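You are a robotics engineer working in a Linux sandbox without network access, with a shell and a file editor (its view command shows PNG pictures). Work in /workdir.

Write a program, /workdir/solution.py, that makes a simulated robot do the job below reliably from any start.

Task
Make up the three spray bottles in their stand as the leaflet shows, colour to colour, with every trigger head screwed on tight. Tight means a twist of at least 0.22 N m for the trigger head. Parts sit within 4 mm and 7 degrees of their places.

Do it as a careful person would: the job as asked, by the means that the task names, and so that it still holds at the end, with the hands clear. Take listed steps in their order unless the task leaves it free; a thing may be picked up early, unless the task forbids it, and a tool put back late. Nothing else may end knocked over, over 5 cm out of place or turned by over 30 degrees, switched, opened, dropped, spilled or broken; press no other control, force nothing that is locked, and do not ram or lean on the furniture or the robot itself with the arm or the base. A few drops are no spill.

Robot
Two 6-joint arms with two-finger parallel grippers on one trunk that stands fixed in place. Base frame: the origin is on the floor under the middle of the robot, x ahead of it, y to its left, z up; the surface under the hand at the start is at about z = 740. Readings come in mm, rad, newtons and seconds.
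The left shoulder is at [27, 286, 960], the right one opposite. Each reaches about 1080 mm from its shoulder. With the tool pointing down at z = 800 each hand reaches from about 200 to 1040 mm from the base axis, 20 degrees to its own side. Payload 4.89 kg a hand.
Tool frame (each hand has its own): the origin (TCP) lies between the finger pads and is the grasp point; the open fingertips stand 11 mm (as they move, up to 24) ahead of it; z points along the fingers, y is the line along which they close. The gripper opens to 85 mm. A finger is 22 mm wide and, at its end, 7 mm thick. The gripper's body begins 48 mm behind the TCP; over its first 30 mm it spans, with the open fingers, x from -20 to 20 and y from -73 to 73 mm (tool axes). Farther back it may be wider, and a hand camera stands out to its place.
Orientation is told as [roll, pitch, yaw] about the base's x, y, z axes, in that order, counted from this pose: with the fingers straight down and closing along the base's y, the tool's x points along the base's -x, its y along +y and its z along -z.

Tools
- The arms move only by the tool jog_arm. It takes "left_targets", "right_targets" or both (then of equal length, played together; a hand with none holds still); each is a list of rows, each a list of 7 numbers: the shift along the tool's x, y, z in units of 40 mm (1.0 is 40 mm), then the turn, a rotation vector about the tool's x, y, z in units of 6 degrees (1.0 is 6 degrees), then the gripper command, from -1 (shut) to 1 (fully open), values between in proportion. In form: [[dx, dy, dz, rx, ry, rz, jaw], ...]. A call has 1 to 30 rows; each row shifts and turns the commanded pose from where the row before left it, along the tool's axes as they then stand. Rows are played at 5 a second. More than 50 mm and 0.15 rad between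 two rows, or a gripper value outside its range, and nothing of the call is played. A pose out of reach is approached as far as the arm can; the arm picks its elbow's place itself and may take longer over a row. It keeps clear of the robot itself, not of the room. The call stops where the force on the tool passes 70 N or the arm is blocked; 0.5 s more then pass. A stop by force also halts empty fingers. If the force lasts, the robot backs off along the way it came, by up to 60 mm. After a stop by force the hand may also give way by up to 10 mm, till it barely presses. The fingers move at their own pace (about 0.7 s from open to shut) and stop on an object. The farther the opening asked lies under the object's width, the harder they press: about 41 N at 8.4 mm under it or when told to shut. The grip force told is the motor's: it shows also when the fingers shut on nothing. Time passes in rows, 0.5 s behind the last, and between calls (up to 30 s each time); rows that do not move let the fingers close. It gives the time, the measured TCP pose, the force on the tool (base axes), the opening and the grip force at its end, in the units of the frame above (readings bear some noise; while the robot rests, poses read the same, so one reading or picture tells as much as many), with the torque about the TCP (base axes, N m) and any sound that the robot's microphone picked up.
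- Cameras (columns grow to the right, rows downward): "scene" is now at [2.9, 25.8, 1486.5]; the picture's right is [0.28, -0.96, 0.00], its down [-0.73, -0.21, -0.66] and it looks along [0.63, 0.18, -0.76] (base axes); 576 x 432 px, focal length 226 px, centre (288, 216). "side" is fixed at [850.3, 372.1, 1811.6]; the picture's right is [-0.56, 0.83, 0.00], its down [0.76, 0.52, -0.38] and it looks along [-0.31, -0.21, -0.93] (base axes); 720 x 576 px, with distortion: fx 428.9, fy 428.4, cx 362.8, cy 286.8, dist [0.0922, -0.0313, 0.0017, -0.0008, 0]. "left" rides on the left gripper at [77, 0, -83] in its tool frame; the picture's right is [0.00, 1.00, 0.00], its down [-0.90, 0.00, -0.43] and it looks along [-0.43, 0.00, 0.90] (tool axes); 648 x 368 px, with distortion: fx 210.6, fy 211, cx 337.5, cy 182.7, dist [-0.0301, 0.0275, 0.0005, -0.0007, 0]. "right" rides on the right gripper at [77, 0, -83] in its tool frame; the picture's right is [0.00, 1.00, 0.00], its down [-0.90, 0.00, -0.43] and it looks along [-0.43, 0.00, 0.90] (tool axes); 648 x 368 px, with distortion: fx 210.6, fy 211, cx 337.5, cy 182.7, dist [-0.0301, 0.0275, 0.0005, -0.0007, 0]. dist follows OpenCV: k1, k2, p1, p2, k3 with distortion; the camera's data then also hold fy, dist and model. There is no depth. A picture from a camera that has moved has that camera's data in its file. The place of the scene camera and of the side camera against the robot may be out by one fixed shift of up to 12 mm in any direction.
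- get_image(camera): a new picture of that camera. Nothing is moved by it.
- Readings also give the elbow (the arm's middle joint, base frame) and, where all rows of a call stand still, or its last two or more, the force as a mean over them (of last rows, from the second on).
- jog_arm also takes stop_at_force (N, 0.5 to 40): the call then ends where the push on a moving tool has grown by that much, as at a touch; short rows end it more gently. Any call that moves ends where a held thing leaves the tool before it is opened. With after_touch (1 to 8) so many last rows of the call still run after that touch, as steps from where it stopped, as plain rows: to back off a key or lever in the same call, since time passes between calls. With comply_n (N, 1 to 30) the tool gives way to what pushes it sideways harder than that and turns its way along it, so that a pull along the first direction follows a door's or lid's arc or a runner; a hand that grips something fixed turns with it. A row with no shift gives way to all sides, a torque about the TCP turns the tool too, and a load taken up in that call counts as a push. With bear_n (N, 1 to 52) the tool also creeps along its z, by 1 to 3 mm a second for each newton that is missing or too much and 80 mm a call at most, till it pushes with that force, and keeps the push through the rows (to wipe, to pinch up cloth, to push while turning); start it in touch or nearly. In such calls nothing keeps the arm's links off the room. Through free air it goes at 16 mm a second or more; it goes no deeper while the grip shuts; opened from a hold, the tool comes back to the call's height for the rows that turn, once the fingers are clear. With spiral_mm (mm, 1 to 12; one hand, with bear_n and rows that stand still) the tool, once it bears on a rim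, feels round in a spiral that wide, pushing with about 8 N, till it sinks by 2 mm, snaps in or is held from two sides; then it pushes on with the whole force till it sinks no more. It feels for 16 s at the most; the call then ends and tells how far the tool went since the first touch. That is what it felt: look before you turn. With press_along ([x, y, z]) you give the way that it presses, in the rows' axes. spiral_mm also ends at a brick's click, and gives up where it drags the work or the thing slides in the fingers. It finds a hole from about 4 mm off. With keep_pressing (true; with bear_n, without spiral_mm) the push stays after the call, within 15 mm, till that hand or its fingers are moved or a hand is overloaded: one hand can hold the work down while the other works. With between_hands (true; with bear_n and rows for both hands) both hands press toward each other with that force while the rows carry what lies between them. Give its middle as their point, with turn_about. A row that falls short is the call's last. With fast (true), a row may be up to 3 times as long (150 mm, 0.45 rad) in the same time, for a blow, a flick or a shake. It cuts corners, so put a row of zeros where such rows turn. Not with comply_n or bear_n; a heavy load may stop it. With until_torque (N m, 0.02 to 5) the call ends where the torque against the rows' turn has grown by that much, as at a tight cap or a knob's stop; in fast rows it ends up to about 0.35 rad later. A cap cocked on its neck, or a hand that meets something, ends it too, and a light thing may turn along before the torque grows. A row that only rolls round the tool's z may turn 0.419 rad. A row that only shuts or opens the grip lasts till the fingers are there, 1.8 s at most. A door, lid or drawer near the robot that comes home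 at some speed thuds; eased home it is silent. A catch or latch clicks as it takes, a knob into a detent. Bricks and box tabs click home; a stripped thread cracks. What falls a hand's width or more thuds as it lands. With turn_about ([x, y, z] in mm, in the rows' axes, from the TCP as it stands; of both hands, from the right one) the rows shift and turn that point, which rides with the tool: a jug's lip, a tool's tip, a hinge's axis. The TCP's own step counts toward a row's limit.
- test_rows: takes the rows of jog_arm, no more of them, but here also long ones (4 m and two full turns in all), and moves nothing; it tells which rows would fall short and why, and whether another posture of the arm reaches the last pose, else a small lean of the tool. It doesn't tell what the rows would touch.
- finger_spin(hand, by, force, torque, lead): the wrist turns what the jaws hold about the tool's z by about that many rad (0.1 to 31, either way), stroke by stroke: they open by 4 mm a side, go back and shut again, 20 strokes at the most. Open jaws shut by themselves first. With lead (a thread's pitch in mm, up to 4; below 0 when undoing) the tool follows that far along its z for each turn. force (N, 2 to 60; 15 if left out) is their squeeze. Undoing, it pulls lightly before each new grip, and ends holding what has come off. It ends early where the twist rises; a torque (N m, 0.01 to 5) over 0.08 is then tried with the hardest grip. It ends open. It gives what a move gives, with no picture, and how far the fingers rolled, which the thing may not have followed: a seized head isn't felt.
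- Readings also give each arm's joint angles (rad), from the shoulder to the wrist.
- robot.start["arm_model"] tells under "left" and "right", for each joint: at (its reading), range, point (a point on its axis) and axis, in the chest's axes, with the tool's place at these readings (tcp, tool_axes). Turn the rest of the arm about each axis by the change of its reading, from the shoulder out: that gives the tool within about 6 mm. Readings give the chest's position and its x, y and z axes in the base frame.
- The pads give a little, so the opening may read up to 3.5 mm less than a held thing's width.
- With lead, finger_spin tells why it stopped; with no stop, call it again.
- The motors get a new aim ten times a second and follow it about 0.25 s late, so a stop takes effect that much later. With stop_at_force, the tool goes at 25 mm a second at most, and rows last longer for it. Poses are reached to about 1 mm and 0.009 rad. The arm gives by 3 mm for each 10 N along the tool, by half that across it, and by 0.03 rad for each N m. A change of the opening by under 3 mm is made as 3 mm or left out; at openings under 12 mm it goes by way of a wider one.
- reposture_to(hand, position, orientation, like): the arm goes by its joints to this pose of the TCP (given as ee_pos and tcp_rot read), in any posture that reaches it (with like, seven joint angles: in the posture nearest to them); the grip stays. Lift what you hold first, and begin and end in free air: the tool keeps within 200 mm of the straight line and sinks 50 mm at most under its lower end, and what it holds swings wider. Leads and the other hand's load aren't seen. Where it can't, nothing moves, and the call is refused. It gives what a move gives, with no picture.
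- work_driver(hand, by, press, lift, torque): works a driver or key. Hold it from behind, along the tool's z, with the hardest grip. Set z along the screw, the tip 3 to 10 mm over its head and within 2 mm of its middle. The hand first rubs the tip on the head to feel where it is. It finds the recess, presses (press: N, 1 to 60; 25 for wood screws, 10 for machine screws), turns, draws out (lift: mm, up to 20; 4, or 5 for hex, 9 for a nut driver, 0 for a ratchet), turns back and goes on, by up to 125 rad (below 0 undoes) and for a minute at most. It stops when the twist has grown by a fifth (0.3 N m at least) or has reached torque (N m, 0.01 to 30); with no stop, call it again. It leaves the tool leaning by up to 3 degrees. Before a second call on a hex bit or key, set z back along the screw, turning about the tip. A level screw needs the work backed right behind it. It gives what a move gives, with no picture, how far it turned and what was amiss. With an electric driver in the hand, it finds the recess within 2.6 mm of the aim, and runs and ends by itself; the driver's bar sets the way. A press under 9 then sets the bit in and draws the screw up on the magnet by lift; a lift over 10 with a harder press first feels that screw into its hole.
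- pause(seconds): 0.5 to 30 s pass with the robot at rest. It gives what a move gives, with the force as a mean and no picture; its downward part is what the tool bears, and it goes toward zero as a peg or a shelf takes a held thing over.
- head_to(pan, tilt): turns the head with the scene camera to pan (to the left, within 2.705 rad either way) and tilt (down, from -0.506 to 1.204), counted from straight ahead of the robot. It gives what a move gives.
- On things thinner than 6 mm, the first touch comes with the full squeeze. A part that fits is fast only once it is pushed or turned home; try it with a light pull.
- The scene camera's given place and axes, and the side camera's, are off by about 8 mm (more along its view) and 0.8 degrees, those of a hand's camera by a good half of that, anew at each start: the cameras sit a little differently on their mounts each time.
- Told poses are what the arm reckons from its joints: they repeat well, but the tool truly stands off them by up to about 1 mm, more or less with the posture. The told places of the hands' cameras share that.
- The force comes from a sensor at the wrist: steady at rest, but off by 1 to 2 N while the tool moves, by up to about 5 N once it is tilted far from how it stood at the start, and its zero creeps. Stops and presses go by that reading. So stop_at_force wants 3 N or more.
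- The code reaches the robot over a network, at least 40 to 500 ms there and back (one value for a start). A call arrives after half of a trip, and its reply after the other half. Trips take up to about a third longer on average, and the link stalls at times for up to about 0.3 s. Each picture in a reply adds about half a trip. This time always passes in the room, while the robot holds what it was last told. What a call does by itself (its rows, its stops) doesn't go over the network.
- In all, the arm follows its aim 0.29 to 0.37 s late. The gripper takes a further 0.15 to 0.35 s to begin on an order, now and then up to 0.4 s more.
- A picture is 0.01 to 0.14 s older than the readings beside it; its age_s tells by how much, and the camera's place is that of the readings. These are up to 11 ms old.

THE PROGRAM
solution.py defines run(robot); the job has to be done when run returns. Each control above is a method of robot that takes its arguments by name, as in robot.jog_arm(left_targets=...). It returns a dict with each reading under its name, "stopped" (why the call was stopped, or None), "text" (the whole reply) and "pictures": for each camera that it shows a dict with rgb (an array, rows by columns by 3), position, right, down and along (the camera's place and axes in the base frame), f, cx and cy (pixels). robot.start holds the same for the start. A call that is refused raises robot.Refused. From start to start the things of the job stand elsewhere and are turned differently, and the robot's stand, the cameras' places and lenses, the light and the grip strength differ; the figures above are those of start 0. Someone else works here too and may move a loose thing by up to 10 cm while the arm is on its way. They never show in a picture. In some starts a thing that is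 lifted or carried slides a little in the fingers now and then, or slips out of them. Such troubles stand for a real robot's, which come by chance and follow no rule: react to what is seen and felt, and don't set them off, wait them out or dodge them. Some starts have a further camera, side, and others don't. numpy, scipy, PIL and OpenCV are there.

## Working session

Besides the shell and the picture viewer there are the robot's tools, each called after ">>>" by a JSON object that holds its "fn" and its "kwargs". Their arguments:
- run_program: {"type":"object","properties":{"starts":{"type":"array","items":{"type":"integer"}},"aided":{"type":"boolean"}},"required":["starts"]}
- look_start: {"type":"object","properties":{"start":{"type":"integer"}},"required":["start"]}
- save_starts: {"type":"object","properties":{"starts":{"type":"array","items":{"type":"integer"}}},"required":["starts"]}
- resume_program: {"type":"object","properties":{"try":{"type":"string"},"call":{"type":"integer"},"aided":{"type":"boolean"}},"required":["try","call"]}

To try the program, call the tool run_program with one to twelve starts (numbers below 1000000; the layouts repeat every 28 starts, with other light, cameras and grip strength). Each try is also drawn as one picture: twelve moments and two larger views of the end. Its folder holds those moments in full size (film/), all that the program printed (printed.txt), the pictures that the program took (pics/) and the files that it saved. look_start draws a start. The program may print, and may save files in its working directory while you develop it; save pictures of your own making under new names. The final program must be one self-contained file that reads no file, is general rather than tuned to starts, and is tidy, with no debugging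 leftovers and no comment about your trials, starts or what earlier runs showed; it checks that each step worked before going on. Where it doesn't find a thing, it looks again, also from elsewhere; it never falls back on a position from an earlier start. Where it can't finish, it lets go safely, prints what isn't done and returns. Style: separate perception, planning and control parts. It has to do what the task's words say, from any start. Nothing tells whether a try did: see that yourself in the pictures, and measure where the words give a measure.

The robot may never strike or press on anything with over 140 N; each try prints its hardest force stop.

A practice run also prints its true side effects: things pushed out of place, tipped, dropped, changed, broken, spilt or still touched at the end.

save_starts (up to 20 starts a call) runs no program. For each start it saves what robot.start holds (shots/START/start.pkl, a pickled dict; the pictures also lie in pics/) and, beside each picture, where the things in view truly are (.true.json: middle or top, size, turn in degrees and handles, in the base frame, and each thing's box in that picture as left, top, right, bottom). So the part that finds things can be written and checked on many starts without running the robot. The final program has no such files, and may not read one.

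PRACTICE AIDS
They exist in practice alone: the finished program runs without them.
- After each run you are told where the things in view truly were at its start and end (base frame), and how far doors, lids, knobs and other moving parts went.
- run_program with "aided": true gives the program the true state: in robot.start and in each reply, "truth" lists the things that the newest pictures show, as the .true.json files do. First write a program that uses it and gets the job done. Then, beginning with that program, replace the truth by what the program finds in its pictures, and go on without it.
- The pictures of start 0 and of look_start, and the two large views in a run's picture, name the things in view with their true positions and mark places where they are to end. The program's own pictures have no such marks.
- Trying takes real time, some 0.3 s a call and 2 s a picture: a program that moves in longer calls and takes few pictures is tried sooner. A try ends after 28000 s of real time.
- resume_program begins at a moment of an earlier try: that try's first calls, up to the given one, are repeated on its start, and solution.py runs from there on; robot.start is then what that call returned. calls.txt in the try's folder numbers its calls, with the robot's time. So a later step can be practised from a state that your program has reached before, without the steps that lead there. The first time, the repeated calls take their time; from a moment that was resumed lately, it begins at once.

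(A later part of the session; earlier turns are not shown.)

>>> {"fn": "run_program", "kwargs": {"starts": [100,123,139,148,177,208,218,228], "aided": false}}

```text
start 100: the program ran to its end; ended at 1477 s after 796 calls; force stops 0; side effects: none; picture: runs/047_start100/film.png
truly, at the start (base frame, mm): bottle stand middle [550.0, 102.0, 763.0], turned -89.0 degrees; washroom refill bottle middle [535.0, 455.0, 834.0], turned -90.0 degrees; warning collar middle [456.0, 280.0, 745.0], turned -69.0 degrees; dip tube middle [396.0, -247.0, 835.0], turned -93.0 degrees; glass refill bottle middle [379.0, 237.0, 826.0], turned -62.0 degrees; warning collar middle [596.0, 555.0, 745.0], turned -130.0 degrees; dip tube middle [491.0, -251.0, 835.0], turned -93.0 degrees; counter refill bottle middle [659.0, 271.0, 826.0], turned 107.0 degrees; warning collar middle [690.0, 407.0, 752.0], turned 102.0 degrees; dip tube middle [586.0, -256.0, 835.0], turned -93.0 degrees; trigger head middle [342.0, -329.0, 757.0], turned -102.0 degrees; trigger head middle [531.0, -305.0, 762.0], turned -93.0 degrees; trigger head middle [496.0, -145.0, 782.0], turned 177.0 degrees; cistern block box middle [660.0, -385.0, 781.0], turned -86.0 degrees; spray leaflet middle [837.0, 83.0, 873.0], turned -81.0 degrees; trigger board middle [494.0, -192.0, 764.0], turned -93.0 degrees
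truly, at the end (base frame, mm): bottle stand middle [550.0, 102.0, 763.0], turned -89.0 degrees; washroom refill bottle middle [548.0, 217.0, 839.0], turned -89.0 degrees; warning collar middle [549.0, 103.0, 899.0], turned -90.0 degrees; dip tube middle [548.0, 216.0, 854.0], turned -44.0 degrees; glass refill bottle middle [550.0, 103.0, 839.0], turned -89.0 degrees; warning collar middle [548.0, 216.0, 899.0], turned -165.0 degrees; dip tube middle [551.0, -13.0, 854.0], turned -84.0 degrees; counter refill bottle middle [551.0, -13.0, 839.0], turned 91.0 degrees; warning collar middle [550.0, -14.0, 899.0], turned 63.0 degrees; dip tube middle [550.0, 103.0, 854.0], turned -85.0 degrees; trigger head middle [531.0, 216.0, 940.0], turned -90.0 degrees; trigger head middle [533.0, 102.0, 940.0], turned -89.0 degrees; trigger head middle [535.0, -14.0, 940.0], turned -89.0 degrees; bleach ticket middle [586.0, 722.0, 771.0], turned -90.0 degrees; bathroom cleaner ticket middle [586.0, 818.0, 771.0], turned -90.0 degrees
truly, parts that move: yellow display tray left inner wall turns from 90 (shut) to 0 (open) degrees: 0 at the start, 0 to 0 on the way, 0 at the end; yellow display tray left front ear turns from 90 (shut) to 0 (open) degrees: 0 at the start, 0 to 0 on the way, 0 at the end
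All three bottles are made up.

start 123: the program ran to its end; ended at 1710 s after 867 calls; force stops 0; side effects: none; picture: runs/047_start123/film.png
truly, at the start (base frame, mm): bottle stand middle [525.0, 111.0, 763.0], turned -93.0 degrees; washroom refill bottle middle [485.0, 455.0, 834.0], turned -90.0 degrees; warning collar middle [360.0, 304.0, 752.0], turned 163.0 degrees; dip tube middle [406.0, -287.0, 835.0], turned -93.0 degrees; glass refill bottle middle [616.0, 195.0, 826.0], turned 91.0 degrees; warning collar middle [587.0, 322.0, 753.0], turned -164.0 degrees; dip tube middle [501.0, -292.0, 835.0], turned -93.0 degrees; counter refill bottle middle [583.0, 641.0, 772.0], turned -154.0 degrees; warning collar middle [347.0, 377.0, 753.0], turned 106.0 degrees; dip tube middle [596.0, -298.0, 835.0], turned -93.0 degrees; trigger head middle [318.0, -314.0, 760.0], turned 174.0 degrees; trigger head middle [402.0, 170.0, 757.0], turned 45.0 degrees; trigger head middle [460.0, -226.0, 765.0], turned 0.0 degrees; cistern block box middle [700.0, -380.0, 781.0], turned -96.0 degrees; cistern block box middle [610.0, -385.0, 781.0], turned -86.0 degrees; yellow display tray left inner wall middle [655.0, -481.0, 741.0], turned to 0.0 degrees (shut 90.0, open 0.0)
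truly, at the end (base frame, mm): bottle stand middle [525.0, 111.0, 763.0], turned -93.0 degrees; washroom refill bottle middle [530.0, 226.0, 839.0], turned -93.0 degrees; warning collar middle [525.0, 112.0, 899.0], turned 147.0 degrees; dip tube middle [525.0, 111.0, 854.0], turned -53.0 degrees; glass refill bottle middle [525.0, 111.0, 839.0], turned 87.0 degrees; warning collar middle [520.0, -4.0, 899.0], turned 142.0 degrees; dip tube middle [529.0, 226.0, 854.0], turned -69.0 degrees; counter refill bottle middle [519.0, -4.0, 839.0], turned 89.0 degrees; warning collar middle [530.0, 227.0, 899.0], turned 86.0 degrees; dip tube middle [519.0, -4.0, 854.0], turned -40.0 degrees; trigger head middle [513.0, 226.0, 940.0], turned -92.0 degrees; trigger head middle [508.0, 112.0, 940.0], turned -92.0 degrees; trigger head middle [503.0, -3.0, 940.0], turned -94.0 degrees; bleach ticket middle [532.0, 722.0, 771.0], turned -90.0 degrees; bathroom cleaner ticket middle [536.0, 818.0, 771.0], turned -90.0 degrees; toilet cleaner ticket middle [584.0, 723.0, 771.0], turned -90.0 degrees
truly, parts that move: yellow display tray left inner wall turns from 90 (shut) to 0 (open) degrees: 0 at the start, 0 to 0 on the way, 0 at the end; yellow display tray front wall turns from 90 (shut) to 0 (open) degrees: 0 at the start, 0 to 0 on the way, 0 at the end; yellow display tray left front ear turns from 90 (shut) to 0 (open) degrees: 0 at the start, 0 to 0 on the way, 0 at the end
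All three bottles are made up.

start 139: the program ran to its end; ended at 1693 s after 970 calls; force stops 0; side effects: none; picture: runs/047_start139/film.png
truly, at the start (base frame, mm): bottle stand middle [499.0, 228.0, 763.0], turned -91.0 degrees; washroom refill bottle middle [435.0, 555.0, 834.0], turned -90.0 degrees; warning collar middle [398.0, 172.0, 745.0], turned -81.0 degrees; dip tube middle [309.0, -173.0, 835.0], turned -96.0 degrees; glass refill bottle middle [687.0, 460.0, 773.0], turned -122.0 degrees; warning collar middle [401.0, 264.0, 745.0], turned 66.0 degrees; dip tube middle [403.0, -184.0, 835.0], turned -96.0 degrees; counter refill bottle middle [400.0, 726.0, 762.0], turned -149.0 degrees; warning collar middle [253.0, 461.0, 745.0], turned -82.0 degrees; dip tube middle [498.0, -194.0, 835.0], turned -96.0 degrees; trigger head middle [593.0, -166.0, 760.0], turned -31.0 degrees; trigger head middle [270.0, 6.0, 759.0], turned 84.0 degrees; trigger head middle [438.0, -98.0, 782.0], turned -168.0 degrees; spray leaflet middle [755.0, 239.0, 873.0], turned -86.0 degrees; cistern block box middle [650.0, -280.0, 781.0], turned -96.0 degrees; cistern block box middle [560.0, -285.0, 781.0], turned -86.0 degrees
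truly, at the end (base frame, mm): bottle stand middle [499.0, 228.0, 763.0], turned -91.0 degrees; washroom refill bottle middle [500.0, 342.0, 839.0], turned -92.0 degrees; warning collar middle [497.0, 111.0, 899.0], turned -91.0 degrees; dip tube middle [500.0, 229.0, 854.0], turned -31.0 degrees; glass refill bottle middle [500.0, 229.0, 839.0], turned -92.0 degrees; warning collar middle [501.0, 229.0, 899.0], turned 62.0 degrees; dip tube middle [497.0, 112.0, 854.0], turned -70.0 degrees; counter refill bottle middle [497.0, 112.0, 839.0], turned 88.0 degrees; warning collar middle [499.0, 342.0, 899.0], turned -113.0 degrees; dip tube middle [499.0, 342.0, 854.0], turned -43.0 degrees; trigger head middle [484.0, 342.0, 940.0], turned -91.0 degrees; trigger head middle [483.0, 229.0, 940.0], turned -90.0 degrees; trigger head middle [481.0, 112.0, 940.0], turned -90.0 degrees; bleach ticket middle [486.0, 822.0, 771.0], turned -90.0 degrees; toilet cleaner ticket middle [534.0, 822.0, 771.0], turned -90.0 degrees; small floor cleaner bottle middle [616.0, 840.0, 829.0], turned -100.0 degrees
truly, parts that move: yellow display tray left inner wall turns from 90 (shut) to 0 (open) degrees: 0 at the start, 0 to 0 on the way, 0 at the end; yellow display tray left front ear turns from 90 (shut) to 0 (open) degrees: 0 at the start, 0 to 0 on the way, 0 at the end; yellow display tray right front ear turns from 90 (shut) to 0 (open) degrees: 0 at the start, 0 to 0 on the way, 0 at the end; yellow display tray front wall turns from 90 (shut) to 0 (open) degrees: 0 at the start, 0 to 0 on the way, 0 at the end; yellow display tray left back ear turns from 90 (shut) to 0 (open) degrees: 0 at the start, 0 to 0 on the way, 0 at the end
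collar: the hand met something; trying again
red head: it slipped out of the fingers; trying again
All three bottles are made up.

start 148: the program ran to its end; ended at 1518 s after 895 calls; force stops 0; side effects: none; picture: runs/047_start148/film.png
truly, at the start (base frame, mm): bottle stand middle [549.0, 249.0, 763.0], turned -93.0 degrees; washroom refill bottle middle [458.0, 542.0, 834.0], turned -180.0 degrees; warning collar middle [714.0, 613.0, 745.0], turned -135.0 degrees; dip tube middle [390.0, -100.0, 835.0], turned -90.0 degrees; glass refill bottle middle [587.0, 787.0, 765.0], turned 162.0 degrees; warning collar middle [430.0, 324.0, 745.0], turned 147.0 degrees; dip tube middle [485.0, -100.0, 835.0], turned -90.0 degrees; counter refill bottle middle [326.0, 426.0, 826.0], turned 10.0 degrees; warning collar middle [338.0, 321.0, 745.0], turned 86.0 degrees; dip tube middle [580.0, -100.0, 835.0], turned -90.0 degrees; trigger head middle [429.0, -152.0, 762.0], turned -93.0 degrees; trigger head middle [326.0, 128.0, 757.0], turned 159.0 degrees; trigger head middle [511.0, -53.0, 765.0], turned -29.0 degrees; cistern block box middle [610.0, -235.0, 781.0], turned -86.0 degrees; cistern block box middle [700.0, -230.0, 781.0], turned -96.0 degrees; yellow display tray left inner wall middle [655.0, -331.0, 741.0], turned to 0.0 degrees (shut 90.0, open 0.0)
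truly, at the end (base frame, mm): bottle stand middle [549.0, 249.0, 763.0], turned -93.0 degrees; washroom refill bottle middle [555.0, 364.0, 839.0], turned 87.0 degrees; warning collar middle [550.0, 249.0, 899.0], turned -167.0 degrees; dip tube middle [549.0, 249.0, 854.0], turned -58.0 degrees; glass refill bottle middle [549.0, 248.0, 839.0], turned 87.0 degrees; warning collar middle [555.0, 364.0, 899.0], turned 161.0 degrees; dip tube middle [555.0, 365.0, 854.0], turned -36.0 degrees; counter refill bottle middle [544.0, 134.0, 839.0], turned -95.0 degrees; warning collar middle [543.0, 135.0, 899.0], turned 54.0 degrees; dip tube middle [544.0, 133.0, 854.0], turned -68.0 degrees; trigger head middle [539.0, 365.0, 940.0], turned -93.0 degrees; trigger head middle [533.0, 250.0, 940.0], turned -94.0 degrees; trigger head middle [527.0, 135.0, 940.0], turned -93.0 degrees; bleach ticket middle [536.0, 872.0, 771.0], turned -90.0 degrees; cistern block box middle [560.0, -825.0, 781.0], turned -87.0 degrees; toilet cleaner ticket middle [580.0, 873.0, 771.0], turned -90.0 degrees
truly, parts that move: yellow display tray left inner wall turns from 90 (shut) to 0 (open) degrees: 0 at the start, 0 to 0 on the way, 0 at the end; yellow display tray left front ear turns from 90 (shut) to 0 (open) degrees: 0 at the start, 0 to 0 on the way, 0 at the end; yellow display tray left wall top turns from 90 (shut) to 0 (open) degrees: 0 at the start, 0 to 0 on the way, 0 at the end; yellow display tray right front ear turns from 90 (shut) to 0 (open) degrees: 0 at the start, 0 to 0 on the way, 0 at the end
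collar: it has been moved; trying again
All three bottles are made up.

start 177: the program ran to its end; ended at 1741 s after 826 calls; force stops 0; side effects: none; picture: runs/047_start177/film.png
truly, at the start (base frame, mm): bottle stand middle [641.0, 159.0, 763.0], turned -91.0 degrees; washroom refill bottle middle [535.0, 419.0, 834.0], turned -141.0 degrees; warning collar middle [419.0, 195.0, 745.0], turned 174.0 degrees; dip tube middle [466.0, -207.0, 835.0], turned -86.0 degrees; glass refill bottle middle [455.0, 585.0, 826.0], turned -17.0 degrees; warning collar middle [522.0, 144.0, 745.0], turned -92.0 degrees; dip tube middle [560.0, -200.0, 835.0], turned -86.0 degrees; counter refill bottle middle [664.0, 674.0, 762.0], turned 146.0 degrees; warning collar middle [654.0, 432.0, 753.0], turned 8.0 degrees; dip tube middle [655.0, -193.0, 835.0], turned -86.0 degrees; trigger head middle [647.0, -87.0, 782.0], turned -176.0 degrees; trigger head middle [742.0, -183.0, 760.0], turned 4.0 degrees; trigger head middle [553.0, -94.0, 782.0], turned -176.0 degrees; cistern block box middle [710.0, -335.0, 781.0], turned -86.0 degrees; cistern block box middle [800.0, -330.0, 781.0], turned -96.0 degrees; yellow display tray left inner wall middle [755.0, -430.0, 741.0], turned to 0.0 degrees (shut 90.0, open 0.0)
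truly, at the end (base frame, mm): bottle stand middle [641.0, 159.0, 763.0], turned -91.0 degrees; washroom refill bottle middle [644.0, 274.0, 839.0], turned -91.0 degrees; warning collar middle [641.0, 160.0, 899.0], turned 147.0 degrees; dip tube middle [637.0, 44.0, 854.0], turned -69.0 degrees; glass refill bottle middle [642.0, 159.0, 839.0], turned -92.0 degrees; warning collar middle [637.0, 44.0, 899.0], turned -102.0 degrees; dip tube middle [642.0, 159.0, 854.0], turned -66.0 degrees; counter refill bottle middle [638.0, 44.0, 839.0], turned 89.0 degrees; warning collar middle [645.0, 275.0, 899.0], turned -2.0 degrees; dip tube middle [645.0, 274.0, 854.0], turned -48.0 degrees; trigger head middle [628.0, 275.0, 940.0], turned -92.0 degrees; trigger head middle [625.0, 160.0, 940.0], turned -91.0 degrees; trigger head middle [622.0, 45.0, 940.0], turned -92.0 degrees
truly, parts that move: yellow display tray left inner wall turns from 90 (shut) to 0 (open) degrees: 0 at the start, 0 to 0 on the way, 0 at the end; yellow display tray left front ear turns from 90 (shut) to 0 (open) degrees: 0 at the start, 0 to 0 on the way, 0 at the end
All three bottles are made up.

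start 208: the program ran to its end; ended at 1401 s after 884 calls; force stops 0; side effects: none; picture: runs/047_start208/film.png
truly, at the start (base frame, mm): bottle stand middle [509.0, 214.0, 763.0], turned -93.0 degrees; washroom refill bottle middle [435.0, 555.0, 834.0], turned -90.0 degrees; warning collar middle [329.0, 402.0, 751.0], turned 129.0 degrees; dip tube middle [301.0, -151.0, 835.0], turned -91.0 degrees; glass refill bottle middle [696.0, 515.0, 762.0], turned 126.0 degrees; warning collar middle [278.0, 546.0, 752.0], turned 99.0 degrees; dip tube middle [396.0, -153.0, 835.0], turned -91.0 degrees; counter refill bottle middle [663.0, 578.0, 826.0], turned 18.0 degrees; warning collar middle [359.0, 205.0, 745.0], turned -106.0 degrees; dip tube middle [491.0, -154.0, 835.0], turned -91.0 degrees; trigger head middle [513.0, -52.0, 782.0], turned 1.0 degrees; trigger head middle [265.0, 42.0, 758.0], turned 63.0 degrees; trigger head middle [438.0, -30.0, 765.0], turned -149.0 degrees; spray leaflet middle [745.0, 158.0, 873.0], turned -107.0 degrees; cistern block box middle [650.0, -280.0, 781.0], turned -96.0 degrees; cistern block box middle [560.0, -285.0, 781.0], turned -86.0 degrees
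truly, at the end (base frame, mm): bottle stand middle [509.0, 214.0, 763.0], turned -93.0 degrees; washroom refill bottle middle [515.0, 329.0, 839.0], turned -93.0 degrees; warning collar middle [510.0, 215.0, 899.0], turned 110.0 degrees; dip tube middle [516.0, 329.0, 854.0], turned -33.0 degrees; glass refill bottle middle [509.0, 214.0, 839.0], turned -93.0 degrees; warning collar middle [505.0, 99.0, 899.0], turned 111.0 degrees; dip tube middle [505.0, 99.0, 854.0], turned -61.0 degrees; counter refill bottle middle [504.0, 99.0, 839.0], turned -93.0 degrees; warning collar middle [515.0, 329.0, 899.0], turned -87.0 degrees; dip tube middle [510.0, 214.0, 854.0], turned -75.0 degrees; trigger head middle [499.0, 330.0, 940.0], turned -93.0 degrees; trigger head middle [493.0, 215.0, 940.0], turned -93.0 degrees; trigger head middle [488.0, 99.0, 940.0], turned -92.0 degrees; bleach ticket middle [486.0, 822.0, 771.0], turned -90.0 degrees; toilet cleaner ticket middle [534.0, 822.0, 771.0], turned -90.0 degrees; small floor cleaner bottle middle [616.0, 840.0, 829.0], turned -100.0 degrees
truly, parts that move: yellow display tray left front ear turns from 90 (shut) to 0 (open) degrees: 0 at the start, 0 to 0 on the way, 0 at the end; yellow display tray left inner wall turns from 90 (shut) to 0 (open) degrees: 0 at the start, 0 to 0 on the way, 0 at the end; yellow display tray right front ear turns from 90 (shut) to 0 (open) degrees: 0 at the start, 0 to 0 on the way, 0 at the end; yellow display tray front wall turns from 90 (shut) to 0 (open) degrees: 0 at the start, 0 to 0 on the way, 0 at the end
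green head: it slipped out of the fingers; trying again
All three bottles are made up.

start 218: the program ran to its end; ended at 1316 s after 802 calls; force stops 0; side effects: none; picture: runs/047_start218/film.png
truly, at the start (base frame, mm): bottle stand middle [583.0, 105.0, 763.0], turned -88.0 degrees; washroom refill bottle middle [574.0, 447.0, 834.0], turned -87.0 degrees; warning collar middle [473.0, -23.0, 745.0], turned 55.0 degrees; dip tube middle [510.0, -293.0, 835.0], turned -87.0 degrees; glass refill bottle middle [826.0, 465.0, 826.0], turned 88.0 degrees; warning collar middle [732.0, 462.0, 751.0], turned -78.0 degrees; dip tube middle [605.0, -288.0, 835.0], turned -87.0 degrees; counter refill bottle middle [496.0, 177.0, 762.0], turned 17.0 degrees; warning collar middle [693.0, 292.0, 750.0], turned 31.0 degrees; dip tube middle [700.0, -284.0, 835.0], turned -87.0 degrees; trigger head middle [795.0, -199.0, 757.0], turned 3.0 degrees; trigger head middle [456.0, -171.0, 762.0], turned 140.0 degrees; trigger head middle [599.0, -182.0, 782.0], turned -177.0 degrees; cistern block box middle [710.0, -385.0, 781.0], turned -86.0 degrees; yellow display tray left front ear middle [661.0, -539.0, 741.0], turned to 0.0 degrees (shut 90.0, open 0.0); yellow display tray left inner wall middle [755.0, -481.0, 741.0], turned to 0.0 degrees (shut 90.0, open 0.0)
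truly, at the end (base frame, mm): bottle stand middle [583.0, 105.0, 763.0], turned -88.0 degrees; washroom refill bottle middle [578.0, 220.0, 839.0], turned -89.0 degrees; warning collar middle [584.0, 106.0, 899.0], turned 67.0 degrees; dip tube middle [579.0, 220.0, 854.0], turned -33.0 degrees; glass refill bottle middle [583.0, 106.0, 839.0], turned 92.0 degrees; warning collar middle [587.0, -10.0, 899.0], turned -123.0 degrees; dip tube middle [586.0, -10.0, 854.0], turned -58.0 degrees; counter refill bottle middle [587.0, -11.0, 839.0], turned -87.0 degrees; warning collar middle [578.0, 221.0, 899.0], turned 27.0 degrees; dip tube middle [583.0, 105.0, 854.0], turned -57.0 degrees; trigger head middle [562.0, 219.0, 940.0], turned -87.0 degrees; trigger head middle [567.0, 105.0, 940.0], turned -87.0 degrees; trigger head middle [570.0, -11.0, 940.0], turned -88.0 degrees
truly, parts that move: yellow display tray left front ear turns from 90 (shut) to 0 (open) degrees: 0 at the start, 0 to 0 on the way, 0 at the end; yellow display tray left inner wall turns from 90 (shut) to 0 (open) degrees: 0 at the start, 0 to 0 on the way, 0 at the end
All three bottles are made up.

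start 228: the program ran to its end; ended at 1369 s after 843 calls; force stops 0; side effects: none; picture: runs/047_start228/film.png
truly, at the start (base frame, mm): bottle stand middle [511.0, 39.0, 763.0], turned -46.0 degrees; washroom refill bottle middle [535.0, 405.0, 834.0], turned -90.0 degrees; warning collar middle [651.0, 250.0, 751.0], turned -177.0 degrees; dip tube middle [440.0, -300.0, 835.0], turned -90.0 degrees; glass refill bottle middle [758.0, 318.0, 826.0], turned 113.0 degrees; warning collar middle [631.0, 469.0, 751.0], turned 32.0 degrees; dip tube middle [535.0, -300.0, 835.0], turned -90.0 degrees; counter refill bottle middle [338.0, 576.0, 772.0], turned 17.0 degrees; warning collar middle [438.0, 235.0, 745.0], turned 169.0 degrees; dip tube middle [630.0, -300.0, 835.0], turned -90.0 degrees; trigger head middle [729.0, -327.0, 759.0], turned 46.0 degrees; trigger head middle [385.0, -169.0, 762.0], turned -169.0 degrees; trigger head middle [535.0, -193.0, 782.0], turned -180.0 degrees; cistern block box middle [660.0, -435.0, 781.0], turned -86.0 degrees; cistern block box middle [750.0, -430.0, 781.0], turned -96.0 degrees; yellow display tray left inner wall middle [705.0, -530.0, 741.0], turned to 0.0 degrees (shut 90.0, open 0.0)
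truly, at the end (base frame, mm): bottle stand middle [511.0, 39.0, 763.0], turned -46.0 degrees; washroom refill bottle middle [431.0, 121.0, 839.0], turned -47.0 degrees; warning collar middle [590.0, -43.0, 899.0], turned 172.0 degrees; dip tube middle [590.0, -43.0, 854.0], turned -57.0 degrees; glass refill bottle middle [512.0, 39.0, 839.0], turned 134.0 degrees; warning collar middle [511.0, 39.0, 899.0], turned -23.0 degrees; dip tube middle [431.0, 121.0, 854.0], turned -46.0 degrees; counter refill bottle middle [590.0, -43.0, 839.0], turned -47.0 degrees; warning collar middle [431.0, 120.0, 899.0], turned 162.0 degrees; dip tube middle [512.0, 39.0, 854.0], turned -68.0 degrees; trigger head middle [420.0, 110.0, 940.0], turned -46.0 degrees; trigger head middle [500.0, 28.0, 940.0], turned -46.0 degrees; trigger head middle [579.0, -55.0, 940.0], turned -45.0 degrees; bathroom cleaner ticket middle [586.0, 768.0, 771.0], turned -90.0 degrees; bleach ticket middle [586.0, 672.0, 771.0], turned -90.0 degrees
truly, parts that move: yellow display tray left inner wall turns from 90 (shut) to 0 (open) degrees: 0 at the start, 0 to 0 on the way, 0 at the end
collar: it has been moved; trying again
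All three bottles are made up.
```

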